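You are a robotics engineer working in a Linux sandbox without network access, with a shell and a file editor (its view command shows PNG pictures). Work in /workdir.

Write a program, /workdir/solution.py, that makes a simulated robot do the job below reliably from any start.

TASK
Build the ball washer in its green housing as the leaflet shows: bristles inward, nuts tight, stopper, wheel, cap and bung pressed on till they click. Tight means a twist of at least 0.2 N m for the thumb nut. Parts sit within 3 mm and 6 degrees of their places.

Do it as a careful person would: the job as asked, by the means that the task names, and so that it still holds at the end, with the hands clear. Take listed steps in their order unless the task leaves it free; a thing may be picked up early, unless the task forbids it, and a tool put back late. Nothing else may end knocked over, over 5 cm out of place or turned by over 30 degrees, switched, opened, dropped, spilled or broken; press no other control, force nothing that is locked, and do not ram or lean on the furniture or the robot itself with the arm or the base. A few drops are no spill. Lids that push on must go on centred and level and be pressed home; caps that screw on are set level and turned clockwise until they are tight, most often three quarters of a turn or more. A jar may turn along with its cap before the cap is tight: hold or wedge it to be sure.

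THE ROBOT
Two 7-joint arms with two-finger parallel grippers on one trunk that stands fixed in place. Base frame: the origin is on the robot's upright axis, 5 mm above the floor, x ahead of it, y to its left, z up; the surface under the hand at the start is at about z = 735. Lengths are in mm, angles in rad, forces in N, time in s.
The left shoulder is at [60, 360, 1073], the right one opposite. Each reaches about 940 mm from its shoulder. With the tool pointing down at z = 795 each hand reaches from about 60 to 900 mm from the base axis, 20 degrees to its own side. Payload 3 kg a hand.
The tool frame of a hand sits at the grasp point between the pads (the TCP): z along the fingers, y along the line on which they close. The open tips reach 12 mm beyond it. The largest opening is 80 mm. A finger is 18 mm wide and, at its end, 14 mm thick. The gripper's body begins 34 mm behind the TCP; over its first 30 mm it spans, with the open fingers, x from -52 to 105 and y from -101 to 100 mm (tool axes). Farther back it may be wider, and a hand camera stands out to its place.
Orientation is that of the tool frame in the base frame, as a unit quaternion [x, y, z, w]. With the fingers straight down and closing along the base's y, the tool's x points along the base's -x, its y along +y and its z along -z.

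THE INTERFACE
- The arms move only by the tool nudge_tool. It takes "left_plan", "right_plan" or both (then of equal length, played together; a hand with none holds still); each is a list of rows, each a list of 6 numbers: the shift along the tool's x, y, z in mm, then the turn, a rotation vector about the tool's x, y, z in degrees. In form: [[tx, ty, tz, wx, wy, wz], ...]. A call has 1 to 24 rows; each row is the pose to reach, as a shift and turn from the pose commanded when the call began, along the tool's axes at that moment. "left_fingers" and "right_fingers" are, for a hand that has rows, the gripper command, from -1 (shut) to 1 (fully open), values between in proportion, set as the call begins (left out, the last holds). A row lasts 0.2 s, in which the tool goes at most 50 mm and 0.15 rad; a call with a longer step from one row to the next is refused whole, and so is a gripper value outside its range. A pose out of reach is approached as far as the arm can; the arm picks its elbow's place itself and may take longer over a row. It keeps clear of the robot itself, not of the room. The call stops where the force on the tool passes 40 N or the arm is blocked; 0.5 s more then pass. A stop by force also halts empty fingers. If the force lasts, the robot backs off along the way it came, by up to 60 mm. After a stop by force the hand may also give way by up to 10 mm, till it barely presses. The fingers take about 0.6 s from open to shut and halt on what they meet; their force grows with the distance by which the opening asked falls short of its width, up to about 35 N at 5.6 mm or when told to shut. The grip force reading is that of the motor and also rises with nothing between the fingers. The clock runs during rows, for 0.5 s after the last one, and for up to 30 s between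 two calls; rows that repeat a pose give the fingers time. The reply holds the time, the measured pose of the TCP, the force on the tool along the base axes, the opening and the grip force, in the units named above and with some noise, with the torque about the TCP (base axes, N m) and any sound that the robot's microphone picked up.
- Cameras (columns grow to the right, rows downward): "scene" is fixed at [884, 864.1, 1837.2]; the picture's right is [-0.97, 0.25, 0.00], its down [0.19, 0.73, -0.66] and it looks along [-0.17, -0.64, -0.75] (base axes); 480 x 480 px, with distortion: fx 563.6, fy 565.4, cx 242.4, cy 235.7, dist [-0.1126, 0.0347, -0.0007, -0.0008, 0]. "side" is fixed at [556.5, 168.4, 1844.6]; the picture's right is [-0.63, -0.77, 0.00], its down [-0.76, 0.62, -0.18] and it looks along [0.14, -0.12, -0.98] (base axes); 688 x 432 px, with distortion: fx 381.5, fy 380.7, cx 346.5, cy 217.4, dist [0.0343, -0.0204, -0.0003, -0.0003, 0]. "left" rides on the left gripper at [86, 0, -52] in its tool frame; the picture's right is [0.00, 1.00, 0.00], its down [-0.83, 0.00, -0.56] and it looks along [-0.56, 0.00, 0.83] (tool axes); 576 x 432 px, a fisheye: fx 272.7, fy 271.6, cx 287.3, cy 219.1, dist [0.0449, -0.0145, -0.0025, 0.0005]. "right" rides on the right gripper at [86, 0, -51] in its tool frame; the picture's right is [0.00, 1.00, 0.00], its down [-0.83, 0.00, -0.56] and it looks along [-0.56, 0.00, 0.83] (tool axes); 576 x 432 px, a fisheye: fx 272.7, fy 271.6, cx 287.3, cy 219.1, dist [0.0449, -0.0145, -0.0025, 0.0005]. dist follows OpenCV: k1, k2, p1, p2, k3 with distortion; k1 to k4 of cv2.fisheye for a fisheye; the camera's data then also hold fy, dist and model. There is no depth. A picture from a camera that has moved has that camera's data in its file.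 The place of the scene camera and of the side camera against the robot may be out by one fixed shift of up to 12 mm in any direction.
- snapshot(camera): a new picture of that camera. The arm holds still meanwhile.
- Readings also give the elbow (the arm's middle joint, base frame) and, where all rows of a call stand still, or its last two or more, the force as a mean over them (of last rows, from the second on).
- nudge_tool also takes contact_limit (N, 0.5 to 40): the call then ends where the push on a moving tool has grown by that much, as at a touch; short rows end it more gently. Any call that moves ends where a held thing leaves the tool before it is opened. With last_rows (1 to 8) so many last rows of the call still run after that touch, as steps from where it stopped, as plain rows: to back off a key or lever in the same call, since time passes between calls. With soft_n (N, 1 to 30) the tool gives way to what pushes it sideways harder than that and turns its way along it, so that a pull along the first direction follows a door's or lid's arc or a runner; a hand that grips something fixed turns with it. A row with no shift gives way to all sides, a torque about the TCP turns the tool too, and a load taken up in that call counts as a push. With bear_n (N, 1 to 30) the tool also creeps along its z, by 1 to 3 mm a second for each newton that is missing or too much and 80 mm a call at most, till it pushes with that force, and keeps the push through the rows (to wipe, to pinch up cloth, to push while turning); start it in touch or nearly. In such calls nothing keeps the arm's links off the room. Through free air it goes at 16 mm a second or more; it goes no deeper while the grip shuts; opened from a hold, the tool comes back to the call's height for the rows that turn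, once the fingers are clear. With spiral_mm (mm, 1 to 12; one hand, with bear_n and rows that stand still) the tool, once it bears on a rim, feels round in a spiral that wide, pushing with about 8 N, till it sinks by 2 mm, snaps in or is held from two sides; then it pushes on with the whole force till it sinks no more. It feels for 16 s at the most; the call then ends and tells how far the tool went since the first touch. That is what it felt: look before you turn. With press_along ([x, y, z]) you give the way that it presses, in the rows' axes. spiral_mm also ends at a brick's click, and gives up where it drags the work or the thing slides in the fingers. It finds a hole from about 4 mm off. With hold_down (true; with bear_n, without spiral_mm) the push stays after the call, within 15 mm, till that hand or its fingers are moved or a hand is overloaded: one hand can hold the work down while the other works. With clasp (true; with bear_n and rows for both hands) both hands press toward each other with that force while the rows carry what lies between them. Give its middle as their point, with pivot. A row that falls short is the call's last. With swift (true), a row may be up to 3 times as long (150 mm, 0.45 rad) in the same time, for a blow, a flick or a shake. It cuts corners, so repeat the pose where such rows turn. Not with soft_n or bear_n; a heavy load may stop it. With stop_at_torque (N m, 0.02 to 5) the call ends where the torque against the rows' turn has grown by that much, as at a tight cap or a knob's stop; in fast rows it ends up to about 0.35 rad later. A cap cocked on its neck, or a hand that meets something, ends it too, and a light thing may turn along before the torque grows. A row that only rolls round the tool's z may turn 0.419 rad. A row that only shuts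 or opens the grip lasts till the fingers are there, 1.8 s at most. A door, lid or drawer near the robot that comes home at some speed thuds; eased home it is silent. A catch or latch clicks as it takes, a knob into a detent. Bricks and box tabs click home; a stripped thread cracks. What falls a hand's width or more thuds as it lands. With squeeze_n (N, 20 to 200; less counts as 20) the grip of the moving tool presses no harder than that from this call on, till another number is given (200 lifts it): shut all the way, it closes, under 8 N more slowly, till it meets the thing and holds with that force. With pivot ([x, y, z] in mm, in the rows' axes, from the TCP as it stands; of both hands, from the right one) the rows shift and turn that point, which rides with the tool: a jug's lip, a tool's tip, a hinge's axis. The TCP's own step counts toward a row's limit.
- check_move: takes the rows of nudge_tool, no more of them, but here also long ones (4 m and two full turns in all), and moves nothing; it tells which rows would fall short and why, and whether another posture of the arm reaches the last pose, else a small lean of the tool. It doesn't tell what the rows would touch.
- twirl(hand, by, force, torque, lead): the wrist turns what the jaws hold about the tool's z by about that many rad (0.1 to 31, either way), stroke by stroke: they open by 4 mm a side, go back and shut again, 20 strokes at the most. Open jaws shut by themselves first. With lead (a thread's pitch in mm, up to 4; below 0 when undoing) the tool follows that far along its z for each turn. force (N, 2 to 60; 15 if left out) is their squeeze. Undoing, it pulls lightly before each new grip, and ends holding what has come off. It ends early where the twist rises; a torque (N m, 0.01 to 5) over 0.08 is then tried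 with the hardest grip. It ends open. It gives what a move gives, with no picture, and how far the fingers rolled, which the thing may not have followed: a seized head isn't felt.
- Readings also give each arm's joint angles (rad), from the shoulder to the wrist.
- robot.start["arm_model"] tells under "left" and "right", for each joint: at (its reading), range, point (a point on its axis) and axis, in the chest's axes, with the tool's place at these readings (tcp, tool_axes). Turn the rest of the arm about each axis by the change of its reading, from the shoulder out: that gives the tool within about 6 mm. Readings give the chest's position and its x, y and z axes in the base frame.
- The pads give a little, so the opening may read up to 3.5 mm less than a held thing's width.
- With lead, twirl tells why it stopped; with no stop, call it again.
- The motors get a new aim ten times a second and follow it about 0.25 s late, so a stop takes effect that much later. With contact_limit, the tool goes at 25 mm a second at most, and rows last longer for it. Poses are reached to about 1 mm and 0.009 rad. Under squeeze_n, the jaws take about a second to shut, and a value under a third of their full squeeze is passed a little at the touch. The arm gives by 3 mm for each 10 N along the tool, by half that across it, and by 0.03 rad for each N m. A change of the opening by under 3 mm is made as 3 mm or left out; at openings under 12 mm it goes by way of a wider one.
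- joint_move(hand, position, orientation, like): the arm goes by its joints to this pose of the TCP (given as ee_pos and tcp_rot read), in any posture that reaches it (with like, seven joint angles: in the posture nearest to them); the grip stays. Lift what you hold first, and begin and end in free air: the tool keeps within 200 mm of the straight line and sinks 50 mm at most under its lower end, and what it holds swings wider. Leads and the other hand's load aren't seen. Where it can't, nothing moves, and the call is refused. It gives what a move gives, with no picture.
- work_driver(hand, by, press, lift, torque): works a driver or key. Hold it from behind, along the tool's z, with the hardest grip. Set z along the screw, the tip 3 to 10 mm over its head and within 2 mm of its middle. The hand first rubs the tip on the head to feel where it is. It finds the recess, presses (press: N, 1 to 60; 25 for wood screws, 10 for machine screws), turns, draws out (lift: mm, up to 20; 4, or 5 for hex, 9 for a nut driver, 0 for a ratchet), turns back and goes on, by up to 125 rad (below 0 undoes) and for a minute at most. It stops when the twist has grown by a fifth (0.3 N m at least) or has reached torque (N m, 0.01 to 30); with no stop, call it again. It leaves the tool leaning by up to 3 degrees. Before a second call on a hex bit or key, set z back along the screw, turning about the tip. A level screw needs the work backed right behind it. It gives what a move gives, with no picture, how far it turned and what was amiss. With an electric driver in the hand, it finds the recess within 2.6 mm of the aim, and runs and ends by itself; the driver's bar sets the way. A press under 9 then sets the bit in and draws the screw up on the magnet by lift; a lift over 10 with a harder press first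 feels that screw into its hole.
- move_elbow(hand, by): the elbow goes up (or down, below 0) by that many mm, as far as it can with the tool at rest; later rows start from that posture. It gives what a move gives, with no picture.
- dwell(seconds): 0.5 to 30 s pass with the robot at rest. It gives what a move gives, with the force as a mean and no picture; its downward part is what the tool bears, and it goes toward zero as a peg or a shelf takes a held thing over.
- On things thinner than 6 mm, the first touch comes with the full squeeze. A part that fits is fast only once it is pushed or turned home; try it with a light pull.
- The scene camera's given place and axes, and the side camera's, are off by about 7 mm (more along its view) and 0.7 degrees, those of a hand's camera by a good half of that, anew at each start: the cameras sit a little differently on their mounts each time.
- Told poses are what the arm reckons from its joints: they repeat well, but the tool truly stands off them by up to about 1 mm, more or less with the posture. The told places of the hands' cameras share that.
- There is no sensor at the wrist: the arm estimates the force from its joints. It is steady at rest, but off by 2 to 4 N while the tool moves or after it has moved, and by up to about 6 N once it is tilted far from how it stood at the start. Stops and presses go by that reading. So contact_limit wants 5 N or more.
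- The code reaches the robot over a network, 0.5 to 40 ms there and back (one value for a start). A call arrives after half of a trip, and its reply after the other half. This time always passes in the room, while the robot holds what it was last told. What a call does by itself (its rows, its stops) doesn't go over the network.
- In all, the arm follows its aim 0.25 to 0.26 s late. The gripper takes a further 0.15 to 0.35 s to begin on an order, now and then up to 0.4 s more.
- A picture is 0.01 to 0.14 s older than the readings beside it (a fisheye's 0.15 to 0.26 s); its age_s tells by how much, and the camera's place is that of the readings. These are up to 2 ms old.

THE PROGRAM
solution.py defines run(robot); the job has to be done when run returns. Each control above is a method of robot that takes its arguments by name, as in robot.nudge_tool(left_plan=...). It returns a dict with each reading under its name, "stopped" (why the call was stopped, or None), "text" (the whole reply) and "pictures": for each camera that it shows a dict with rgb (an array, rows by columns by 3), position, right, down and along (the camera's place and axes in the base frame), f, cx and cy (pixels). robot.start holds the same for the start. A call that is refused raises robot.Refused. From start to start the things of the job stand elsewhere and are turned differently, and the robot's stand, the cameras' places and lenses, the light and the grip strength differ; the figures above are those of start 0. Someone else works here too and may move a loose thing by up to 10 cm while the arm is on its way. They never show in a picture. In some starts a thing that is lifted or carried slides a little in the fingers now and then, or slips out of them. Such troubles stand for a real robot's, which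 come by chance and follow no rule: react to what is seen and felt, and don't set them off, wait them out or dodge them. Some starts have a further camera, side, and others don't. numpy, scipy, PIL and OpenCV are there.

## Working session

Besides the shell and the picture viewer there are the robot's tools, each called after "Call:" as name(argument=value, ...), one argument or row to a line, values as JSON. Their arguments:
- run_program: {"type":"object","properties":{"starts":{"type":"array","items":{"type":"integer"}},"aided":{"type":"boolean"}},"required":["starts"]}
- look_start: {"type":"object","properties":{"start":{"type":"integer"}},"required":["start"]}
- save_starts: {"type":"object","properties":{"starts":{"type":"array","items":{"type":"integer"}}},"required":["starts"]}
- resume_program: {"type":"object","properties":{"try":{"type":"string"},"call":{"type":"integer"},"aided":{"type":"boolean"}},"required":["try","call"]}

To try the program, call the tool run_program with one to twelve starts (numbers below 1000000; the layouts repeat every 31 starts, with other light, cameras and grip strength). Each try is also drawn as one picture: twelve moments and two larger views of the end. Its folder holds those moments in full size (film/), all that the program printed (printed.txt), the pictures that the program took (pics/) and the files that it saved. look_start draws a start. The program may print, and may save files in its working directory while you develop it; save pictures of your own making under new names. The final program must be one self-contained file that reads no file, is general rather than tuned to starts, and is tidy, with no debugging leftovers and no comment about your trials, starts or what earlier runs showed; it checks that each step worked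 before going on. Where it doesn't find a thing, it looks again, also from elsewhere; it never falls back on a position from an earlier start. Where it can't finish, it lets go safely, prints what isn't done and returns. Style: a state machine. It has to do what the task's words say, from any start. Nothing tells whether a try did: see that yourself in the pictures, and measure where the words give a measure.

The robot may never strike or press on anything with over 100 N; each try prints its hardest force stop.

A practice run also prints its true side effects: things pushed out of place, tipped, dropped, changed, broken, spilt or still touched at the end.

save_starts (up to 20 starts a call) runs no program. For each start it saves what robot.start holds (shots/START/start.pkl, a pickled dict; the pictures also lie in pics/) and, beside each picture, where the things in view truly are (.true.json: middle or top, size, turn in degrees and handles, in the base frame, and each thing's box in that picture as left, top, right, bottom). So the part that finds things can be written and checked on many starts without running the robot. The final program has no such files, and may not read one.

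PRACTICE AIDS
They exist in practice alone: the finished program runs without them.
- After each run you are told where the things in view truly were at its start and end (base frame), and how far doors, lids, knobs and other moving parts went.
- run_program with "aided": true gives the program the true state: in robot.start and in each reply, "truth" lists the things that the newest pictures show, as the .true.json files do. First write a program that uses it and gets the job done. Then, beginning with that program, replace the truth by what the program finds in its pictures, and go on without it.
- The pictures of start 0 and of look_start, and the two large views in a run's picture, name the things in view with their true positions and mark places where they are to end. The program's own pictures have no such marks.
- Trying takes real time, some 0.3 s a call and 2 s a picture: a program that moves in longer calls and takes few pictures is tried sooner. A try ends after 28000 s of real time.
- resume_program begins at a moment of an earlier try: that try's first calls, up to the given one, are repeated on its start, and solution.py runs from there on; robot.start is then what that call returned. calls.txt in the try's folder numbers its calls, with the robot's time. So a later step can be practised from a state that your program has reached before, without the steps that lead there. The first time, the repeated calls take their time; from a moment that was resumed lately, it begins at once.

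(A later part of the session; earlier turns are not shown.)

```bash
cd /workdir && cat src/30_vision.py
```

```text
# ----------------------------------------------------------------------------------------------
# Vision: shapes are fitted to the edges in the pictures of the hand cameras
# ----------------------------------------------------------------------------------------------

USUAL_WOOD = (4.8, 0.3, 0.41)


def camera_pose(picture):
    left, _, right = np.linalg.svd(np.array([picture[k] for k in ("right", "down", "along")]).T)
    return pose(picture["position"], left @ right)


def sample(image, pixels):
    """The image's values at pixels of any array shape."""
    flat = np.asarray(pixels, np.float32).reshape(-1, 2)
    count = len(flat)
    flat = np.vstack([flat, np.zeros((1024 - count % 1024, 2), np.float32)]).reshape(-1, 1024, 2)
    values = cv2.remap(image, flat, None, cv2.INTER_LINEAR)
    values = values.reshape(-1, *image.shape[2:])[:count]
    return values.reshape(*np.shape(pixels)[:-1], *image.shape[2:])


class View:
    """A picture, with the poses of its camera and of the tool that carries it."""

    def __init__(self, picture, tool, mount, width):
        self.tool, self.mount, self.width = tool, mount, width
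        self.focal = np.array([picture["f"], picture.get("fy", picture["f"])])
        self.centre = np.array([picture["cx"], picture["cy"]])
        self.lens = np.append(picture.get("dist", []), np.zeros(5))
        self.fisheye = picture.get("model") == "fisheye"
        self.rgb = cv2.GaussianBlur(np.asarray(picture["rgb"], np.float32), (0, 0), 0.7)
        self.size = np.array(self.rgb.shape[1::-1])
        level = cv2.GaussianBlur(self.rgb.mean(axis=2), (0, 0), 5)[..., None] + 35
        dx, dy = (cv2.Scharr(self.rgb, -1, *order) / (32 * level) for order in ((1, 0), (0, 1)))
        self.slopes = np.dstack([(a * b).sum(axis=2) for a, b in ((dx, dx), (dx, dy), (dy, dy))])

    @cached_property
    def hues(self):
        red, green, blue = np.moveaxis(np.log(self.rgb + 8), -1, 0)
        hues = np.dstack([(red + green + blue) / 3, red - green, green - blue])
        wood = cv2.inRange(hues, (3.8, 0.1, 0.24), (9.0, 0.55, 0.8)) > 0
        return hues - (np.median(hues[wood], axis=0) if wood.mean() > 0.03 else np.float32(USUAL_WOOD))

    @cached_property
    def speckle(self):
        """How much the picture changes in all directions at once, from 0 to 1."""
        xx, xy, yy = np.moveaxis(cv2.GaussianBlur(self.slopes, (0, 0), 1.5), -1, 0)
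        weaker = np.sqrt(np.maximum((xx + yy) / 2 - np.hypot((xx - yy) / 2, xy), 0))
        return weaker / (weaker + 0.05)

    def mask(self, colour):
        masks = [cv2.inRange(self.hues, np.float32(low), np.float32(high)) for low, high in colour]
        return cv2.blur(np.float32(np.max(masks, axis=0) / 255), (3, 3))

    @property
    def camera(self):
        return self.tool @ self.mount

    def pixels(self, local):
        """Where points of the camera's own frame lie in the picture."""
        k = self.lens
        x, y, z = np.moveaxis(local, -1, 0)
        if self.fisheye:
            out = np.hypot(x, y) + 1e-9
            angle = np.arctan2(out, z)
            scale = angle * np.polyval([*k[3::-1], 1], angle ** 2) / out
            x, y = x * scale, y * scale
        else:
            depth = np.maximum(z, 0.6 * np.hypot(x, y) + 1e-6)
            x, y = x / depth, y / depth
            square = x * x + y * y
            scale = np.polyval([k[4], k[1], k[0], 1], square) + 2 * (k[2] * y + k[3] * x)
            x, y = x * scale + k[3] * square, y * scale + k[2] * square
        return np.stack([x, y], axis=-1) * self.focal + self.centre

    def project(self, points):
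        return self.pixels(apply(inverse(self.camera), points))

    def shows(self, points, others=()):
        """Which points are in the picture, and behind neither the hand nor one of the others."""
        pixels = self.project(points)
        seen = ((pixels > 5) & (pixels < self.size - 6)).all(axis=1)
        if self.fisheye:
            seen &= norm((pixels - self.centre) / self.focal, axis=1) < IMAGE_CIRCLE
        for shape, frame in [*others, *hand_bodies(self.tool, self.width)]:
            back = inverse(frame)
            seen[seen] = ~shape.hides(apply(back, points[seen]), (back @ self.camera)[:3, 3], 0.4)
        return seen

    def outline(self, shape, frame, others=()):
        """The visible edge points of a shape: in its frame, as pixels, and their normals there."""
        eye = (inverse(frame) @ self.camera)[:3, 3]
        points, tangents = shape.outline(eye)
        seen = ~shape.hides(points, eye)
        if shape is not FINGER_MARKS:
            seen &= self.shows(apply(frame, points), others)
        pixels = self.project(apply(frame, points))
        along = self.project(apply(frame, points + tangents * 0.1)) - pixels
        length = norm(along, axis=1, keepdims=True)
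        seen &= length[:, 0] > 0.035 * self.focal[0] / norm(points - eye, axis=1)
        self.seen = seen
        return points[seen], pixels[seen], (along[seen, ::-1] * (1, -1) / length[seen])

    def contrast(self, pixels, normals):
        """How much the picture looks like an edge with that normal, from 0 to 1."""
        xx, xy, yy = np.moveaxis(sample(self.slopes, pixels), -1, 0)
        u, v = np.moveaxis(normals, -1, 0)
        across = xx * u * u + 2 * xy * u * v + yy * v * v
        strength = np.sqrt(np.maximum(across - 3 * (xx + yy - across), 0))
        return strength / (strength + 0.08)

    def bristle_contrast(self, shape, frame, others):
        """How much more speckled the picture is on a shape's bristles than on the rest of it."""
        seen = (~shape.hides(shape.skin, (inverse(frame) @ self.camera)[:3, 3])
                & self.shows(apply(frame, shape.skin), others))
        speckle = sample(self.speckle, self.project(apply(frame, shape.skin[seen])))
        return ((speckle - 0.4) * (shape.bristly[seen] - 0.5)).sum() / (seen.sum() + 10)

    def edges_near(self, pixels, normals, reach):
        """The likeliest edge along each normal: its offset and its weight."""
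        steps = np.arange(-reach - 1, reach + 1.1, 0.5)
        profile = self.contrast(pixels[:, None] + normals[:, None] * steps[:, None], normals[:, None])
        profile = cv2.GaussianBlur(profile / (1 - profile), (5, 1), 1.0)
        before, here, after = profile[:, :-2], profile[:, 1:-1], profile[:, 2:]
        quality = np.where((here >= before) & (here > after) & (here > 0.2), here / (1 + here), 0)
        best = np.argmax(quality * np.exp(-0.5 * (steps[1:-1] / (0.7 * reach)) ** 2), axis=1)
        before, here, after, quality = (values[np.arange(len(best)), best]
                                        for values in (before, here, after, quality))
        fraction = np.clip((after - before) / (4 * here - 2 * (before + after) + 1e-9), -0.5, 0.5)
        return steps[best + 1] + 0.5 * fraction, quality


class Match:
    """Edge points of a shape, paired with the edges found near them in one view."""

    def __init__(self, view, shape, frame, others, reach):
        self.view = view
        self.points, pixels, self.normals = view.outline(shape, frame, others)
        self.offsets = self.weights = np.zeros(0)
        if len(pixels):
            self.offsets, self.weights = view.edges_near(pixels, self.normals, reach)
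        self.found = pixels + self.normals * self.offsets[:, None]

    def errors(self, frame_in_camera):
        pixels = self.view.pixels(apply(frame_in_camera, self.points))
        return ((pixels - self.found) * self.normals).sum(axis=1)

    def agreeing(self):
        return (self.weights > 0.22) & (np.abs(self.offsets) < 1.1)


def robust_step(errors, weights, state, spread, tolerance):
    """One Gauss-Newton step that discounts errors over the tolerance (pixels) and keeps each
    number of the state within about its spread of zero."""
    now = errors(state)
    slopes = np.array([(errors(state + step) - now) / 1e-3 for step in np.eye(len(state)) * 1e-3]).T
    prior = np.diag(1 / np.square(spread))
    change = np.zeros(len(state))
    for scale in (2, 1.5, 1, 1, 1):
        trust = weights / (1 + ((now + slopes @ change) / (scale * tolerance)) ** 2) ** 2
        weighted = slopes.T * trust
        change = -np.linalg.solve(weighted @ slopes + prior, weighted @ now + prior @ state)
    return state + change


def refine(sights, spread, reaches):
    """The state at which the shapes lie on their edges, and the matches that it rests on.

    sights(state) lists view, shape, its frame, and the bodies that may hide it."""
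    state = np.zeros(len(spread))
    for reach in reaches:
        matches = [Match(*sight, reach) for sight in sights(state)]

        def errors(trial):
            return np.concatenate([match.errors(inverse(view.camera) @ frame)
                                   for match, (view, _, frame, _) in zip(matches, sights(trial))])

        weights = np.concatenate([match.weights for match in matches])
        state = robust_step(errors, weights, state, spread, max(0.7, reach / 3))
    return state


def support(views, shape, frame, others=()):
    """The share of a shape's visible edges that the pictures bear out."""
    agreeing = np.concatenate([Match(view, shape, frame, others, 2).agreeing() for view in views])
    return agreeing.sum() / (len(agreeing) + 10)


def fit(views, shape, frame, spread, reaches=(4, 3, 2, 2), others=(), about=None):
    """The frame that fits best; it may shift along and turn about the axes of `about`.

    It holds for the arm of the first view; the other arm may stand a little off that one."""
    about = frame if about is None else about
    within = inverse(about) @ frame
    foreign = [view.mount is not views[0].mount for view in views]

    def sights(state):
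        placed = about @ pose(state[:3], turn(state[3:6])) @ within
        return [(view, shape, shifted(placed, state[6:]) if off else placed, others) for view, off in zip(views, foreign)]

    return sights(refine(sights, np.maximum([*spread, *[1.5] * 3 * any(foreign)], 1e-3), reaches))[0][2]


def fit_free(views, kind, frame, others, reaches=(4, 3, 2, 2)):
    """The frame of a part that may lie at any slant."""
    return fit(views, kind.shape, frame, (3, 3, 3, 8, 8, 0 if kind.round else 8), reaches, others,
               about=frame @ pose(kind.shape.middle))


def lattice(reach, step, heights=(0,)):
    line = np.arange(-np.ceil(reach / step), np.ceil(reach / step) + 1) * step
    return np.stack(np.meshgrid(line, line, heights), axis=-1).reshape(-1, 3)


def edge_scores(view, shape, frame, shifts, others=()):
    """How well a shape lies on edges after each of many small shifts."""
    points, _, normals = view.outline(shape, frame, others)
    if len(points) < 12:
        return np.zeros(len(shifts))
    some = slice(None, None, len(points) // 80 + 1)
    pixels = view.project(apply(frame, points[some]) + shifts[:, None])
    return view.contrast(pixels, normals[some]).mean(axis=1) * len(points) / (len(points) + 10)


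def best_shift(views, shape, frames, shifts, others=()):
    """The best of the frames after the best of the shifts, and its score."""
    scores = np.mean([[edge_scores(view, shape, frame, shifts, others) for frame in frames]
                      for view in views], axis=0)
    which, shift = np.unravel_index(np.argmax(scores), scores.shape)
    return shifted(frames[which], shifts[shift]), scores.max()


def colour_guesses(views, kind, middle, reach, count):
    """The places about a middle at which the views show most of a kind's colour."""
    size = norm(kind.inside[:, :2], axis=1).max()
    places = middle + lattice(reach, 4 if size < 90 else 8)
    yaws = kind.yaws if size > 20 else (0,)
    total, weight = np.zeros((len(yaws), len(places))), np.full(len(places), 0.2)
    for view in views:
        mask, tops = view.mask(kind.colour), places + kind.inside.mean(axis=0)
        shown = view.shows(tops)
        nearness = np.minimum(1, (300 / norm(tops[shown] - view.camera[:3, 3], axis=1)) ** 3)
        weight[shown] += nearness
        for row, yaw in zip(total, yaws):
            for points, worth in ((kind.inside, 1.0), (kind.outside, -0.8)):
                pixels = view.project(places[shown, None] + apply(upright(0, yaw), points))
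                row[shown] += worth * nearness * sample(mask, pixels).mean(axis=1)
    scores, guesses = total.max(axis=0) / weight, []
    while len(guesses) < count and scores.max() > 0.2:
        best = np.argmax(scores)
        guesses.append((upright(places[best], yaws[np.argmax(total[:, best])]), scores[best]))
        scores[norm(places - places[best], axis=1) < 14 + size / 2] = 0
    return guesses


def nearest_views(views, point, count=3):
    showing = [view for view in views if view.shows(point[None])[0]]
    return sorted(showing, key=lambda view: norm(view.camera[:3, 3] - point))[:count]


def pin_down(views, kind, guess, others=(), reach=8.0, turns=(0,)):
    """The frame of a thing that stands or lies near a guess, and its support."""
    frames = [guess @ upright(0, angle) for angle in turns]
    frame, _ = best_shift(views, kind.shape, frames, lattice(reach, 1.3), others)
    frame = fit(views, kind.shape, frame, (3, 3, 0.1, 0, 0, 0 if kind.round else 3), others=others,
                about=pose(apply(frame, kind.shape.middle)))
    return frame, support(views, kind.shape, frame, others)


def find(views, kind, middle, reach, others=(), count=1):
    """The frames of the things of a kind that stand within a reach of a middle, the surest first."""
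    turns = (0,) if kind.round else (-6, -4, -2, 0, 2, 4, 6) if kind is COVER else kind.yaws
    found = []
    for guess, colour in colour_guesses(views, kind, middle, reach, count + 3):
        near = nearest_views(views, apply(guess, kind.inside.mean(axis=0)))
        frame, share = pin_down(near, kind, guess, others, turns=turns)
        found.append((share + 0.5 * colour, share, frame))
    found.sort(key=lambda entry: -entry[0])
    find.last = found
    frames = []
    for score, share, frame in found:
        if share > 0.4 and score > 0.7 and all(norm((frame - other)[:3, 3]) > 20 for other in frames):
            frames.append(frame)
    return frames[:count]


def tint(view, kind, frame):  #dev
    return float(sample(view.mask(kind.colour), view.project(apply(frame, kind.inside))).mean())  #dev


def seen_at(views, kind, frame, others):
    """Whether a part that its mate guides is at a frame, and not higher or askew."""
    found, _ = best_shift(views, kind.shape, [frame], lattice(0.5, 0.5, np.arange(-3, 16)), others)
    found = fit(views, kind.shape, found, (0.15, 0.15, 3, 1, 1, 0 if kind.round else 1), others=others)
    note("verify", (found - frame)[:3, 3], tilt_of(found), support(views, kind.shape, found, others))  #dev
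    return (support(views, kind.shape, found, others) > 0.42 and tilt_of(found) < 3
            and norm((found - frame)[:3, 3]) < 2.8)


def seen_hold(view, kind, hold):
    """The hold as the hand's own camera sees it; the part may have slid down between the pads."""
    shape, tool = kind.shape, view.tool
    frame, closing = tool @ inverse(hold.tool), tool[:3, 1]
    slides = np.outer(np.arange(-4, 14, 0.4), unit(closing * closing[2] - UP))
    frames = [fit([view], shape, start, (0.15, 0.3, 0.3, 0.3, 0.2, 0.5), (6, 4, 3, 2, 2), about=tool)
              for start in (frame, best_shift([view], shape, [frame], slides)[0])]
    steady, slid = (support([view], shape, frame) for frame in frames)
    seen_hold.last = (steady, slid, (inverse(tool) @ frames[1] @ hold.tool)[:3, 3], turn_vector(inverse(tool) @ frames[1] @ hold.tool)[1])  #dev
    return replace(hold, tool=inverse(frames[int(slid > max(0.4, steady + 0.1))]) @ tool)


def finger_sights(views):
    return [(view, FINGER_MARKS, view.tool @ frame, ())
            for view in views for frame in finger_frames(view.width)]


def calibrate(views, guess):
    """The camera's true mount and the housing's frame, from views of it and of the own fingers."""
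    shifts = lattice(13, 1.0, np.arange(-13, 13.1))
    scores = sum(edge_scores(view, shape, frame, -shifts @ view.tool[:3, :3].T)
                 for view, shape, frame, _ in finger_sights(views[:3]))
    mount = shifted(views[0].mount, shifts[np.argmax(scores)])

    def sights(state):
        for view in views:
            view.mount = moved(mount, state[6:], np.zeros(3))
        frame = moved(rough, state[:6], rough[:3, 3])
        return [(view, HOUSING, frame, ()) for view in views] + finger_sights(views)

    rough = guess
    sights(np.zeros(12))
    rough, _ = best_shift(views, RIM, [guess], lattice(40, 2.5, np.arange(-40, 41, 4)))
    rough, _ = best_shift(views, HOUSING, [upright(rough[:3, 3], yaw) for yaw in BODY.yaws],
                          lattice(1.5, 1.5))
    housing = sights(refine(sights, (9, 9, 9, 0.01, 0.01, 3, 2, 2, 2, 0.8, 0.8, 0.8),
                            (7, 6, 5, 4, 3, 2, 2)))[0][2]
    return views[0].mount, housing
```

```bash
cd /workdir && cat src/40_arm.py
```

```text
# ----------------------------------------------------------------------------------------------
# The arms
# ----------------------------------------------------------------------------------------------

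SHOULDER = np.array([60.0, -360.0, 1073.0])     # the right one
UPPER_ARM, FOREARM, FOREARM_CRANK = 326.6, 392.8, 12.1
WRIST_OFFSET, HAND_LENGTH = 88.0, 207.0
WRIST_SKIN = np.array([(along, aside, -58 if along < 20 else -35) for along in range(-160, 41, 12)
                       for aside in range(-96, 97, 12)], float)
EASY_JOINTS = [0.0, -0.1, 0.0, 2.25, 0.0, 1.0, 0.0]
MOST_STRETCH, MOST_ROWS = 715.0, 24


class Trouble(Exception):
    """A step has not worked."""


class Arm:
    def __init__(self, robot, name):
        self.robot, self.name = robot, name
        self.sense = 1 if name == "right" else -1
        self.shoulder = SHOULDER * (1, self.sense, 1)
        self.load = 0.0             # the width of what it carries
        self.clicked = False
        self.read(robot.start)
        camera = camera_pose(robot.snapshot(camera=name)["pictures"][name])
        tool = pose(self.tool[:3, 3], camera[:3, :3] @ CAMERA_AXES.T)
        self.mount = self.told_mount = inverse(tool) @ camera
        self.rest = pose((400, -500 * self.sense, 1040), attitude(180, 0))

    def read(self, reply):
        own = {key.partition("_")[2]: value for key, value in reply.items()
               if key.startswith(self.name + "_")}
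        self.tool = pose(own["ee_pos"], Rotation.from_quat(own["tcp_rot"]).as_matrix())
        self.width = own["width"]
        self.force = np.array(own.get("mean force", own["contact_force"]))
        self.elbow = np.array(own["elbow"])
        self.fell_short = "out of reach" in reply["text"]
        self.stopped = bool(reply["stopped"]) or self.fell_short
        self.clicked |= any(sound in str(reply.get("heard")) for sound in ("snap", "click"))
        self.news = [line[:90] for line in reply["text"].split("\n") if not line.startswith(("left", "right", "chest", "clock"))]  #dev

    def look(self):
        picture = self.robot.snapshot(camera=self.name)["pictures"][self.name]
        return View(picture, camera_pose(picture) @ inverse(self.told_mount), self.mount, self.width)

    def bearing(self, point):
        return heading(point - self.shoulder)

    def distance(self, point):
        return norm((point - self.shoulder)[:2])

    @property
    def down(self):
        return (-self.tool[2, :3]).tolist()

    def posture(self, tools):
        """Wrist, forearm and wrist hinge for a stack of tool poses, with the elbow up."""
        along = tools[:, :3, 2]
        forearm = flange = tools[:, :3, 3] - HAND_LENGTH * along - self.shoulder
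        aside = unit(np.cross(UP, flange))
        for _ in range(4):
            hinge = np.cross(unit(forearm), along)
            hinge = hinge * np.sign(dot(hinge, aside))[:, None] + 0.15 * aside
            wrist = flange - WRIST_OFFSET * unit(np.cross(along, hinge))
            stretch = norm(wrist, axis=1, keepdims=True)
            dip = np.radians(FOREARM_CRANK) + np.arccos(np.minimum(
                1, (FOREARM ** 2 + stretch ** 2 - UPPER_ARM ** 2) / (2 * FOREARM * stretch)))
            forearm = np.cos(dip) * unit(wrist) + np.sin(dip) * unit(np.cross(aside, wrist))
        return wrist + self.shoulder, forearm, unit(hinge)

    def strain(self, tools):
        """How awkward each of a stack of tool poses is; infinite where it is out of reach."""
        wrist, forearm, hinge = self.posture(tools)
        across, closing, along = np.moveaxis(tools[:, :3, :3], -1, 0)
        out = np.cross(along, hinge)
        stretch = norm(wrist - self.shoulder, axis=1)
        roll = np.degrees(np.arctan2(dot(closing, out), -dot(across, out)))
        roll = np.abs(wrap(self.sense * roll + 45))
        bend = np.degrees(np.arctan2(dot(forearm, out), dot(forearm, along)))
        skew = np.degrees(np.abs(dot(along, unit(np.cross(UP, wrist - self.shoulder)))))
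        strain = (0.002 * roll + 0.03 * skew + 0.06 * np.maximum(0, stretch - 695)
                  + 0.05 * np.maximum(0, roll - 135) + 0.04 * np.maximum(0, 10 - bend))
        return np.where((stretch < MOST_STRETCH) & (roll < 165) & (bend > -24) & (skew < 25)
                        & (along[:, 2] < -0.6), strain, np.inf)

    def within_reach(self, tool):
        """The pose, drawn toward the shoulder as far as the arm needs."""
        wrist = self.posture(tool[None])[0][0] - self.shoulder
        excess = norm(wrist[:2]) - np.sqrt(MOST_STRETCH ** 2 - wrist[2] ** 2)
        return shifted(tool, -polar(max(0.0, excess), heading(wrist)))

    def skin(self, tool):
        """Points on the hand, without its fingers, and under the wrist and forearm."""
        wrist, forearm, hinge = self.posture(tool[None])
        return np.vstack([apply(tool, HAND_SKIN),
                          wrist + WRIST_SKIN @ np.vstack([forearm, hinge, UP])])

    def lean_and_facing(self, tool):
        """The lean as a rotation vector, and the facing within the wrist's range."""
        lean = swing(-UP, tool[:3, 2])
        middle = self.bearing(tool[:3, 3]) - 135 * self.sense
        return np.append(lean, middle + wrap(heading(turn(-lean) @ tool[:3, 0]) - middle))

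    def way(self, start, end, stride=42.0):
        """The poses, one a row, from one pose to another."""
        first, last = self.lean_and_facing(start), self.lean_and_facing(end)
        shift, change = end[:3, 3] - start[:3, 3], last - first
        count = int(max(norm(shift) / stride, norm(change) / 7.5)) + 1
        poses = []
        for share in np.arange(1, count + 1) / count:
            *lean, facing = first + change * share
            poses.append(pose(start[:3, 3] + shift * share, turn(lean) @ attitude(facing, 0)))
        return poses

    def follow(self, poses, opening=None, start=None, **options):
        """Runs through the poses, one a row; tells whether it came to the end."""
        if opening is not None:
            options[self.name + "_fingers"] = float(np.clip(opening / 40 - 1, -1, 1))
        start = self.tool if start is None else start
        for first in range(0, len(poses), MOST_ROWS):
            steps = [inverse(start) @ target for target in poses[first:first + MOST_ROWS]]
            rows = [np.append(step[:3, 3], turn_vector(step)).tolist() for step in steps]
            self.read(self.robot.nudge_tool(**{self.name + "_plan": rows}, **options))
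            if self.width < self.load - 4:
                raise Trouble("it slipped out of the fingers")
            if self.stopped:
                return False
            start = start @ steps[-1]
        return True

    def move(self, *targets, stride=42.0, rest=1, **options):
        poses = [self.tool]
        for target in targets:
            poses += self.way(poses[-1], target, stride)
        return self.follow(poses[1:] + poses[-1:] * rest, **options)

    def settle(self, target, **options):
        """Moves through free air, and makes up for what the arm falls short."""
        for _ in range(3):
            if not self.move(target, rest=2, **options):
                raise Trouble(f"the {self.name} hand met something")
            miss = inverse(target) @ self.tool
            if norm(miss[:3, 3]) < 0.45 and norm(turn_vector(miss)) < 0.3:
                break

    def set_fingers(self, opening):
        self.follow([self.tool], opening)

    def grip(self, width):
        self.set_fingers(0)
        if abs(self.width + 1 - width) > 4:
            raise Trouble(f"the fingers shut to {self.width:.0f} mm, not {width:.0f}")
        self.load = self.width

    def ease_off(self):
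        """Rises till the tool no longer presses down."""
        self.move(raised(self.tool, max(0, self.force[2] - 2) / 1.9))

    def let_go(self, opening):
        self.load = 0.0
        self.set_fingers(opening)

    def push(self, force, rows=10, **options):
        """Presses straight down with a force."""
        self.follow([self.tool] * rows, bear_n=force, press_along=self.down, **options)

    def lift_elbow(self):
        """Brings the elbow back up where it has swung out to one side."""
        line = unit(self.posture(self.tool[None])[0][0] - self.shoulder)
        out = np.cross(np.cross(line, self.elbow - self.shoulder), line)
        highest = norm(out) * norm(line[:2])
        if out[2] < 0.92 * highest:
            self.read(self.robot.move_elbow(hand=self.name, by=float(highest - out[2])))

    def unwind(self):
        """Goes by the joints to an easy posture, from one in which it is stuck."""
        self.move(raised(self.tool, 50))
        self.read(self.robot.joint_move(
            hand=self.name, position=self.rest[:3, 3].tolist(), like=EASY_JOINTS,
            orientation=Rotation.from_matrix(self.rest[:3, :3]).as_quat().tolist()))

    def aimed(self, point, distance, facing, lean):
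        """The tool's pose with the camera looking at a point."""
        camera = pose(0, attitude(facing, lean)) @ self.mount
        return pose(point - apply(camera, UP * distance), attitude(facing, lean))

    def over(self, point, distance):
        """A pose in reach from which the camera looks down on a point."""
        bearing, far = self.bearing(point), self.distance(point)
        return self.aimed(point - polar(max(0, far - 880), bearing), distance,
                          bearing - 10 * self.sense, np.interp(far, (500, 750), (8, 26)))

    def round(self, point, distance):
        """Three such poses, with the camera on different sides."""
        bearing = self.bearing(point)
        nearer = point - polar(max(0, self.distance(point) - 780), bearing)
        return [self.aimed(nearer, distance, bearing + 180, -8),
                self.aimed(nearer, distance, bearing - 90 * self.sense, 10), self.over(point, distance)]
```

```bash
cd /workdir && cat src/50_plan.py
```

```text
# ----------------------------------------------------------------------------------------------
# Planning: which arm takes a part, and how
# ----------------------------------------------------------------------------------------------

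LEFTWARD = np.array([0.0, 1.0, 0.0])
ROLLS = np.array([turn(LEFTWARD * angle) for angle in range(0, 360, 15)])
SPINS = np.array([upright(0, yaw) for yaw in FACINGS])
HANDOVER_COST, MOST_HANDOVERS = 6.0, 3


class Relief:
    """A map of how high things stand on the table, each widened by a margin."""
    CORNER, CELLS, SCALE = np.array([50.0, -1100.0]), (4400, 2500), 2.0

    def __init__(self, bodies, table, margin):
        self.table = table
        self.tenths = np.zeros(self.CELLS, np.uint16)
        patches = []
        for shape, frame in bodies:
            if tilt_of(frame) > 3:
                patches += [(point[2], [point, point], 3, False) for point in apply(frame, shape.skin)]
                continue
            for x, y, radius, bore, _, top in shape.tubes:
                middle = (radius + bore) / 2 if bore > 20 else 0
                patches.append((frame[2, 3] + top, apply(frame, spots(middle, 0, 60) + (x, y, 0)),
                                radius - middle, False))
            for corners, top in shape.plans:
                patches.append((frame[2, 3] + top, apply(frame, np.pad(corners, ((0, 0), (0, 1)))), 0, True))
        for top, line, girth, filled in sorted(patches, key=lambda patch: patch[0]):
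            cells = np.int32((np.array(line)[:, :2] - self.CORNER) * self.SCALE * 16)
            value = max(0.0, 10 * (top - table))
            thickness = max(1, int(2 * (girth + margin) * self.SCALE))
            cv2.polylines(self.tenths, [cells], True, value, thickness, shift=4)
            if filled:
                cv2.fillConvexPoly(self.tenths, cells, value, shift=4)

    def above(self, points):
        """How high each of the points is over what stands under it."""
        column, row = np.moveaxis(np.int32((points[..., :2] - self.CORNER) * self.SCALE + 0.5), -1, 0)
        heights = self.tenths[row.clip(0, self.CELLS[0] - 1), column.clip(0, self.CELLS[1] - 1)]
        return points[..., 2] - heights / 10 - self.table

    def room(self, points):
        """How far the points could sink."""
        return self.above(points).min()


class Site:
    """The room that a hand has round one part."""

    def __init__(self, kind, frame, bodies, table):
        self.kind, self.frame = kind, frame
        self.frames = frame @ SPINS[:None if kind.round else 1]     # all the same to the part
        self.for_fingers = [Relief(bodies, table, margin) for margin in (0, 2)]
        self.for_hand = [Relief([*bodies, (kind.shape, frame)], table, margin) for margin in (4, 12)]

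    def lack(self, arm, tool, opening):
        """How much higher the hand has to stay, and how cramped it is there."""
        fingers = np.vstack([apply(tool @ frame, FINGER_SKIN) for frame in finger_frames(opening)])
        skin = arm.skin(tool)
        must = max(0.0, 0.8 - self.for_fingers[0].room(fingers), 3 - self.for_hand[0].room(skin))
        wishes = np.array([-self.for_fingers[1].room(fingers), 8 - self.for_hand[1].room(skin)])
        return must, 0.1 * (must + np.clip(wishes - must, 0, 10).sum())

    def costs(self, arm, hold, slack):
        """How bad a hold is at each of the frames: infinite where it is out of reach, or where the
        hand has to stay higher than the slack."""
        tools = self.frames @ hold.tool
        costs = hold.cost + np.maximum(arm.strain(tools), arm.strain(pose(UP * 100) @ tools))
        for index in np.flatnonzero(np.isfinite(costs)):
            must, cramp = self.lack(arm, tools[index], hold.opening)
            costs[index] += np.inf if must > slack else cramp + (0 if slack > 3 else 0.5 * must)
        return costs

    def takes(self, arms, holds, slack):
        """The best take for each arm and hold that has one."""
        takes = []
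        for arm, hold in itertools.product(arms, holds):
            costs = self.costs(arm, hold, slack)
            if np.isfinite(costs.min()):
                takes.append(Take(costs.min(), arm, hold, self.frames[np.argmin(costs)]))
        return takes

    def touch(self, arms):
        """The best take with shut fingertips on the part's top, or None."""
        top = np.append(apply(self.frame, self.kind.shape.middle)[:2], apply(self.frame, self.kind.shape.skin)[:, 2].max())
        self.frames = pose(top) @ SPINS
        holds = [replace(hold, tool=shifted(hold.tool, -apply(hold.tool, (0, 0, TIP)) * (1, 1, 0)), cost=4 * hold.cost)
                 for hold in from_above(0, 0, margin=0)]
        return min(self.takes(arms, holds, 0), key=lambda take: take.cost, default=None)


@dataclass
class Take:
    """An arm that holds a part at a frame."""
    cost: float
    arm: Arm = None
    hold: Hold = None
    frame: np.ndarray = None

    @property
    def tool(self):
        return self.frame @ self.hold.tool

    def behind(self, distance):
        return self.tool @ pose(-distance * UP)

    def above(self, kind, room):
        """The tool's pose with its fingertips that far over the part, ready to come down round it."""
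        closing = self.tool[:3, 1]
        tips = apply(self.tool, [(side * PAD_HALF, 0, TIP) for side in (1, -1)])
        rise = apply(self.frame, kind.shape.skin)[:, 2].max() + room - tips[:, 2].min()
        return shifted(self.tool, rise * unit(UP - closing * closing[2]))


def cheapest(routes):
    """The cheapest of some routes, each a list of takes; empty if there is none."""
    return min(routes, key=route_cost, default=[])


def route_cost(route):
    return sum(take.cost for take in route) if route else 100.0


def usable_holds(kind):
    return [*kind.holds, *(hold for hold in kind.spare_holds if not hold.sweeps(kind.shape.skin, -1.2))]


def meeting_strain(arm, axes):
    """How awkward each of a stack of tool axes is between the arms, pointing at the other hand."""
    across, _, along = np.moveaxis(axes * [[1], [arm.sense], [1]], -1, 0)
    level = across + across[:, 2:] / (1.001 - along[:, 2:]) * (along - UP)
    twist = np.abs(wrap(heading(level.T) - 215))
    return np.where((twist < 96) & (along[:, 2] < 0.1) & (np.abs(along[:, 0] - 0.2) < 0.33),
                    twist / 100 + np.abs(along[:, 0] - 0.1) + along[:, 2], np.inf)


def handover(kind, giver, arm, hold):
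    """The two takes with which the giver and another arm hold a part between them, if there are any."""
    for held in giver.hold.spun[:None if kind.round else 1]:
        given, taken = held.tool[:3, :3], hold.tool[:3, :3]
        if given[:, 2] @ taken[:, 2] < 0.1:
            axes = ROLLS @ turn(swing(unit(taken[:, 2] - given[:, 2]), arm.sense * LEFTWARD))
            costs = meeting_strain(giver.arm, axes @ given) + meeting_strain(arm, axes @ taken)
            if np.isfinite(costs.min()) and not (hold.sweeps(held.skin, 2) or held.sweeps(hold.skin, 2)):
                frame = pose(0, axes[np.argmin(costs)])
                return [Take(HANDOVER_COST + costs.min(), giver.arm, held, frame), Take(hold.cost, arm, hold, frame)]
    return []


def direct_route(routes, places):
    return cheapest([*route, place] for route in routes for place in places
                    if place.arm is route[-1].arm and place.hold is route[-1].hold)


def passed_on(kind, routes, takers):
    """For each arm and hold, the cheapest of the routes that a handover can lengthen to it."""
    routes, longer = sorted(routes, key=route_cost), []
    for arm, hold in takers:
        for route in routes:
            if route[-1].arm is not arm and (takes := handover(kind, route[-1], arm, hold)):
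                longer.append(route + takes)
                break
    return longer


def best_route(kind, arms, picks, places):
    """The takes from one of the picks to one of the places, with as few handovers as will do."""
    routes = [[pick] for pick in picks]
    route = direct_route(routes, places)
    for earlier in range(MOST_HANDOVERS):
        if not route and places:
            if earlier:
                routes = passed_on(kind, routes, itertools.product(arms, usable_holds(kind)))
            route = direct_route(passed_on(kind, routes, [(place.arm, place.hold) for place in places]), places)
    return route


def best_stroke(site, arms):
    """The take at which the best clockwise stroke on a nut begins, and the stroke's angle."""
    best, angle = Take(np.inf), 0.0
    for arm, hold in itertools.product(arms, NUT.holds):
        costs = site.costs(arm, hold, 0)
        for first, count in itertools.product(range(len(costs)), range(4, 22)):
            cost = costs[np.arange(first, first - count, -1)].max() + 25 / count
            if cost < best.cost:
                best, angle = Take(cost, arm, hold, site.frames[first]), FACINGS[count - 1]
    return best, angle
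```

```bash
cd /workdir && cat src/55_fallen.py src/60_bench.py
```

```text
# ----------------------------------------------------------------------------------------------
# Finding a part that has fallen, and may lie in any position
# ----------------------------------------------------------------------------------------------

FLIPS = [(0, 0, 0), (180, 0, 0), (0, 180, 0), (0, 0, 180)]
SURE = 0.58             # the merit of a part that is really there


def on_edges(views, kind, frame):
    return best_shift(views, kind.shape, [frame], lattice(3, 1.5, (-3, -1.5, 0, 1.5, 3)))


def look_alikes(views, kind, frame, others):
    """A frame and those turned end for end, each fitted, with how well edges and bristles bear it out."""
    shape = kind.shape
    for flip in FLIPS[:2 if kind.round else 4]:
        variant, _ = on_edges(views, kind, frame @ pose(shape.middle, turn(flip)) @ pose(-shape.middle))
        variant = fit_free(views, kind, variant, others, (6, 4, 3, 2, 2))
        bristles = np.mean([view.bristle_contrast(shape, variant, others) for view in views])
        yield support(views, shape, variant, others) + bristles, variant


def checked_frame(views, kind, frame, others):
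    """The frame of a held part, which may have been taken for one of its look-alikes."""
    merits, frames = zip(*look_alikes(views, kind, frame, others))
    checked_frame.last = np.round(merits, 2).tolist()  #dev
    return frames[np.argmax(merits) if max(merits) > merits[0] + 0.08 else 0]


class Trace:
    """What one view says for and against a part, drawn on the plane of the table."""
    STEP = 2.0

    def __init__(self, view, kind, middle, reach, bench):
        points = middle + lattice(reach, self.STEP)
        self.eye, self.corner = view.camera[:3, 3], points[0]
        pixels = view.project(points)
        own, ground = (sample(view.mask(colour), pixels) for colour in (kind.colour, WOOD + GREEN))
        values = np.maximum(0.4 - 1.4 * ground, 2 * own - 1)
        for other, frame in bench.known():
            if norm((frame[:3, 3] - middle)[:2]) < reach + 150 or other is LEAFLET:
                back = inverse(frame)
                behind = other.shape.hides(apply(back, points), apply(back, self.eye), 1.5)
                if other.colour is not kind.colour and kind.colour is not GREY:
                    behind &= own < 0.5
                values[behind] = np.minimum(values[behind], -0.1)
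        side = int(np.sqrt(len(points)))
        values, unseen = np.float32(values).reshape(side, side), ~view.shows(points).reshape(side, side)
        patch = cv2.getStructuringElement(cv2.MORPH_ELLIPSE, (int(2.5 * kind.shape.size / self.STEP) | 1,) * 2)
        foreign, own = (cv2.morphologyEx(np.uint8((values > level) | unseen), cv2.MORPH_OPEN, patch) > 0
                        for level in (-0.3, 0.5))
        values[own | foreign & (values < 0.5)] = -0.5       # patches that are too large to be the part
        values[unseen] = 0
        self.map = cv2.GaussianBlur(values, (0, 0), 0.7)

    def cast(self, points):
        rays = points - self.eye
        return self.eye[:2] + rays[..., :2] * ((self.corner[2] - self.eye[2]) / rays[..., 2:])

    def at(self, shadows):
        return sample(self.map, (shadows - self.corner[:2]) / self.STEP)

    def filled(self, clouds):
        """For clouds of points: how well each lies within the trace, and how much of it it covers."""
        shadows = self.cast(clouds)
        x, y = np.moveaxis(shadows - shadows.mean(axis=-2, keepdims=True), -1, 0) * (self.eye - clouds)[..., 2]
        return self.at(shadows).mean(axis=-1), np.sqrt(dot(x, x) * dot(y, y) - dot(x, y) ** 2)


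class Hunt:
    """The search for one part in a few views of one place."""

    def __init__(self, views, part, middle, reach, bench):
        self.views, self.reach, self.bench = views, reach, bench
        self.kind, self.last_frame = kind, _ = part.kind, part.frame
        self.middle = np.append(middle[:2], bench.table)
        self.size = kind.shape.size
        self.traces = [Trace(view, kind, self.middle, reach + self.size + 60, bench) for view in views]
        self.relief = Relief(bench.bodies(), bench.table, 0.0)
        self.random = np.random.default_rng(0)
        self.points = self.random.permutation(kind.shape.skin)[:100] - kind.shape.middle
        self.coloured = (self.points + kind.shape.middle)[:, 2] < kind.coloured

    def leads(self, count):
        """The points at which all views show something of the part's colour."""
        feet = self.middle + lattice(self.reach, 4)
        points = (feet - UP * self.relief.above(feet)[:, None])[:, None] + UP * [[6], [16], [28]]
        scores = np.mean([trace.at(trace.cast(points + aside)) for trace in self.traces for aside in spots(5, 0, 5)], axis=0)
        leads = []
        while len(leads) < count and scores.max() > 0.1:
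            leads.append(points.reshape(-1, 3)[np.argmax(scores)])
            scores[norm((feet - leads[-1])[:, :2], axis=1) < 15 + self.size] = 0
        return leads

    def cover(self, clouds):
        """How well clouds of points fill the traces, and rest on what is under them."""
        within, area = np.moveaxis([trace.filled(clouds[:, self.coloured]) for trace in self.traces], 1, 0)
        gap = self.relief.above(clouds)
        return ((within + 0.6 * np.log(area)).mean(axis=0) - (gap < -2).mean(axis=-1)
                - 0.02 * np.abs(np.maximum(gap.min(axis=-1), -10)))

    def swarm(self, lead):
        """Frames near a lead that cover the traces well: many random ones settle, and the worst drop out."""
        turns = Rotation.random(2000, self.random).as_matrix()
        places = (lead - turns @ self.points[self.coloured].mean(axis=0)
                  + self.random.normal(size=(len(turns), 3)) * self.size * (0.4, 0.4, 0.15))
        scores = np.full(len(turns), -np.inf)
        for spread in np.geomspace(0.3, 0.02, 120):
            steps = self.random.normal(size=(2, len(turns), 3)) * spread
            new_turns, new_places = Rotation.from_rotvec(steps[0]).as_matrix() @ turns, places + steps[1] * self.size / 2
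            new_scores = self.cover(self.points @ new_turns.transpose(0, 2, 1) + new_places[:, None])
            better = new_scores > scores + 0.012 * (new_places - places)[:, 2]
            turns[better], places[better], scores[better] = new_turns[better], new_places[better], new_scores[better]
            kept = np.argsort(-scores)[:max(200, int(0.95 * len(turns)))]
            turns, places, scores = turns[kept], places[kept], scores[kept]
        return [pose(place - axes @ self.kind.shape.middle, axes) for axes, place in zip(turns, places)]

    def likely(self, frames):
        """Those frames that lie best on edges, and differ in their slant."""
        chosen = []
        for frame, _ in sorted((on_edges(self.views, self.kind, frame) for frame in frames), key=lambda entry: -entry[1]):
            if all(np.abs(dot(frame.T[:3], other.T[:3]))[2 * self.kind.round:].min() < 0.97 for other in chosen):
                chosen.append(frame)
        return chosen[:8]

    def variants(self, frame):
        for merit, variant in look_alikes(self.views, self.kind, frame, self.bench.around(frame)):
            cloud = apply(variant, self.points[self.coloured] + self.kind.shape.middle)
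            if self.kind is not RING or tilt_of(variant) < 90:
                yield merit + 0.3 * np.mean([trace.filled(cloud)[0] for trace in self.traces]), variant

    def best(self, lead):
        """The merit and the frame of the likeliest way for the part to stand or lie near a lead."""
        frames = self.likely(self.swarm(lead))
        for height in {lead[2] - self.relief.above(lead), self.bench.table + self.kind.stands}:
            frames += find(self.views, self.kind, np.append(lead[:2], height), self.size + 10)
        if norm((self.last_frame[:3, 3] - lead)[:2]) < self.size + 20:
            frames.append(self.last_frame)
        found = [entry for frame in frames for entry in self.variants(frame)]
        for _, frame in sorted(found, key=lambda entry: -entry[0])[:3]:
            found += self.variants(frame)
        self.found = found  #dev
        merit, frame = max(found, key=lambda entry: entry[0])
        if tilt_of(frame) * self.size < 110:
            frame = moved(frame, np.append((0, 0, 0), swing(frame[:3, 2], UP)), apply(frame, self.kind.shape.middle))
        return merit, frame

    def promising(self):
        """The middles of what may be the part, the likeliest first."""
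        found = sorted(map(self.best, self.leads(4)), key=lambda entry: -entry[0])
        return [apply(frame, self.kind.shape.middle) for merit, frame in found if merit > 0.7 * SURE]


# ----------------------------------------------------------------------------------------------
# What is known of the things on the table
# ----------------------------------------------------------------------------------------------

TRAY_HOLES = {BUSH: (0, -47), GROOVE_BRUSH: (50, -40), POST: (50, 35)}      # from the cap's hole
HOLDER_HEIGHT = Shape(300.0).tube(900, 0, 18, edges="")                     # hides the feet of what stands in one


def places_beside(housing, sense):
    """Points to look at, on the right (sense 1) or left (-1) half of the table."""
    return apply(upright(housing[:3, 3], heading(housing[:3, 3])),
                 [(x, y * sense, 0) for x, y in ((-110, -190), (50, -250), (20, -400), (-90, -290))])


@dataclass(eq=False)
class Part:
    kind: Kind
    frame: np.ndarray
    lost: bool = False              # it has not been seen since it was at that frame
    taken_at: np.ndarray = None
    seat: np.ndarray = None         # set once it is built in
    turns: float = 0.0              # how far a nut has been screwed on
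    done: bool = False


class Bench:
    def __init__(self, housing):
        self.housing = housing
        self.table = housing[2, 3]
        self.fixtures = [(HOUSING, housing)]
        self.leaflet = []
        self.parts = []

    def known(self, without=None):
        return self.leaflet + [(part.kind, part.frame) for part in self.parts if part is not without and not part.lost]

    def bodies(self, without=None):
        return self.fixtures + [(kind.shape, frame) for kind, frame in self.known(without)]

    def around(self, frame, without=None):
        """The bodies that may hide something at a frame."""
        return [(shape, place) for shape, place in self.bodies(without)
                if shape is not LEAFLET.shape and norm((place - frame)[:2, 3]) < 210]

    def site(self, part, frame):
        return Site(part.kind, frame, self.bodies(part), self.table)

    def all_of(self, kind):
        return [part for part in self.parts if part.kind is kind]

    def free_seats(self, kind):
        return [seat for seat in STEPS[kind] if all(part.seat is not seat for part in self.parts)]

    def undone(self):
        return [kind for kind in STEPS if not all(part.done for part in self.all_of(kind))]

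    def build_in(self, part, seat):
        part.frame, part.seat, part.lost, part.done = self.housing @ seat, seat, False, part.kind is not NUT

    def note_if_seated(self, part):
        """A part that needs neither pressing nor screwing may have slid into its place by itself."""
        for seat in [] if part.kind.proud else self.free_seats(part.kind):
            off, middle = inverse(self.housing @ seat) @ part.frame, part.kind.shape.middle
            angle = tilt_of(off) if part.kind.round else norm(turn_vector(off))
            if norm(apply(off, middle) - middle) < 2.5 and angle < 4:
                self.build_in(part, seat)

    def meeting_point(self):
        x, y = self.housing[:2, 3] - polar(140, heading(self.housing[:3, 3]))[:2]
        return np.array([min(x, 610), np.clip(y, -120, 120), self.table + 250])

    def vacant_places(self, part):
        """Where parts stood on the bare table before they were built in."""
        return [upright((*other.taken_at[:2, 3], self.table), yaw) for other in self.parts
                if other.seat is not None and other.taken_at is not None and other.taken_at[2, 3] < self.table + 2
                and other.kind.shape.size > 0.8 * part.kind.shape.size for yaw in (0, 120, 240)]

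    def open_ground(self, part):
        """A short way from a part to where least stands about, and not outward."""
        relief, middle = Relief(self.bodies(part), self.table, 10), apply(part.frame, part.kind.shape.middle)
        about = np.vstack([spots(radius, 0, 16) for radius in (5, 15, 30, 60, 100)])
        return max(spots(45, 0, 16), key=lambda way: relief.above(middle + way + about).mean()
                   - 0.2 * max(0, norm((middle + way - self.housing[:3, 3])[:2]) - 200))

    def take_stock(self, views):
        """Finds the leaflet, the holders and the parts; what isn't found counts as lost."""
        behind = self.housing[:3, 3] + polar(260, heading(self.housing[:3, 3]))
        self.leaflet = [(LEAFLET, frame) for frame, _ in colour_guesses(views, LEAFLET, behind, 200, 1)]
        for again, (kind, seats) in itertools.product((False, True), STEPS.items()):
            if len(self.all_of(kind)) < len(seats) and kind not in TRAY_HOLES:
                self.parts = [part for part in self.parts if part.kind is not kind]
                others = [(HOLDER_HEIGHT, self.housing)] * bool(kind.stands) + self.bodies() * again
                frames = find(views, kind, self.housing[:3, 3] + UP * kind.stands, 600, others, len(seats))
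                self.parts += [Part(kind, frame) for frame in frames]
        self.find_rack()
        self.find_tray(views)
        self.parts += [Part(kind, self.housing, lost=True)
                       for kind, seats in STEPS.items() for _ in seats[len(self.all_of(kind)):]]

    def find_rack(self):
        brushes = self.all_of(STIFF_BRUSH) + self.all_of(SOFT_BRUSH)
        if len(brushes) > 2:
            feet = sorted((part.frame[:3, 3] for part in brushes), key=lambda foot: foot[1])
            yaw = heading(feet[-1] - feet[0]) - 90
            for part in brushes:
                part.frame = upright(part.frame[:3, 3], yaw)
                self.fixtures.append((RACK_SLOT, raised(part.frame, -part.kind.stands)))

    def find_tray(self, views):
        for cap, bung in zip(self.all_of(CAP), self.all_of(BUNG)):
            tray = upright((*cap.frame[:2, 3], self.table), heading((bung.frame - cap.frame)[:3, 3]) - 90)
            self.fixtures.append((TRAY, tray))
            for kind, hole in TRAY_HOLES.items():
                guess = tray @ pose((*hole, kind.stands))
                frame, share = pin_down(nearest_views(views, guess[:3, 3]), kind, guess, [(TRAY, tray)])
                if share > 0.35:
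                    self.parts.append(Part(kind, frame))
```

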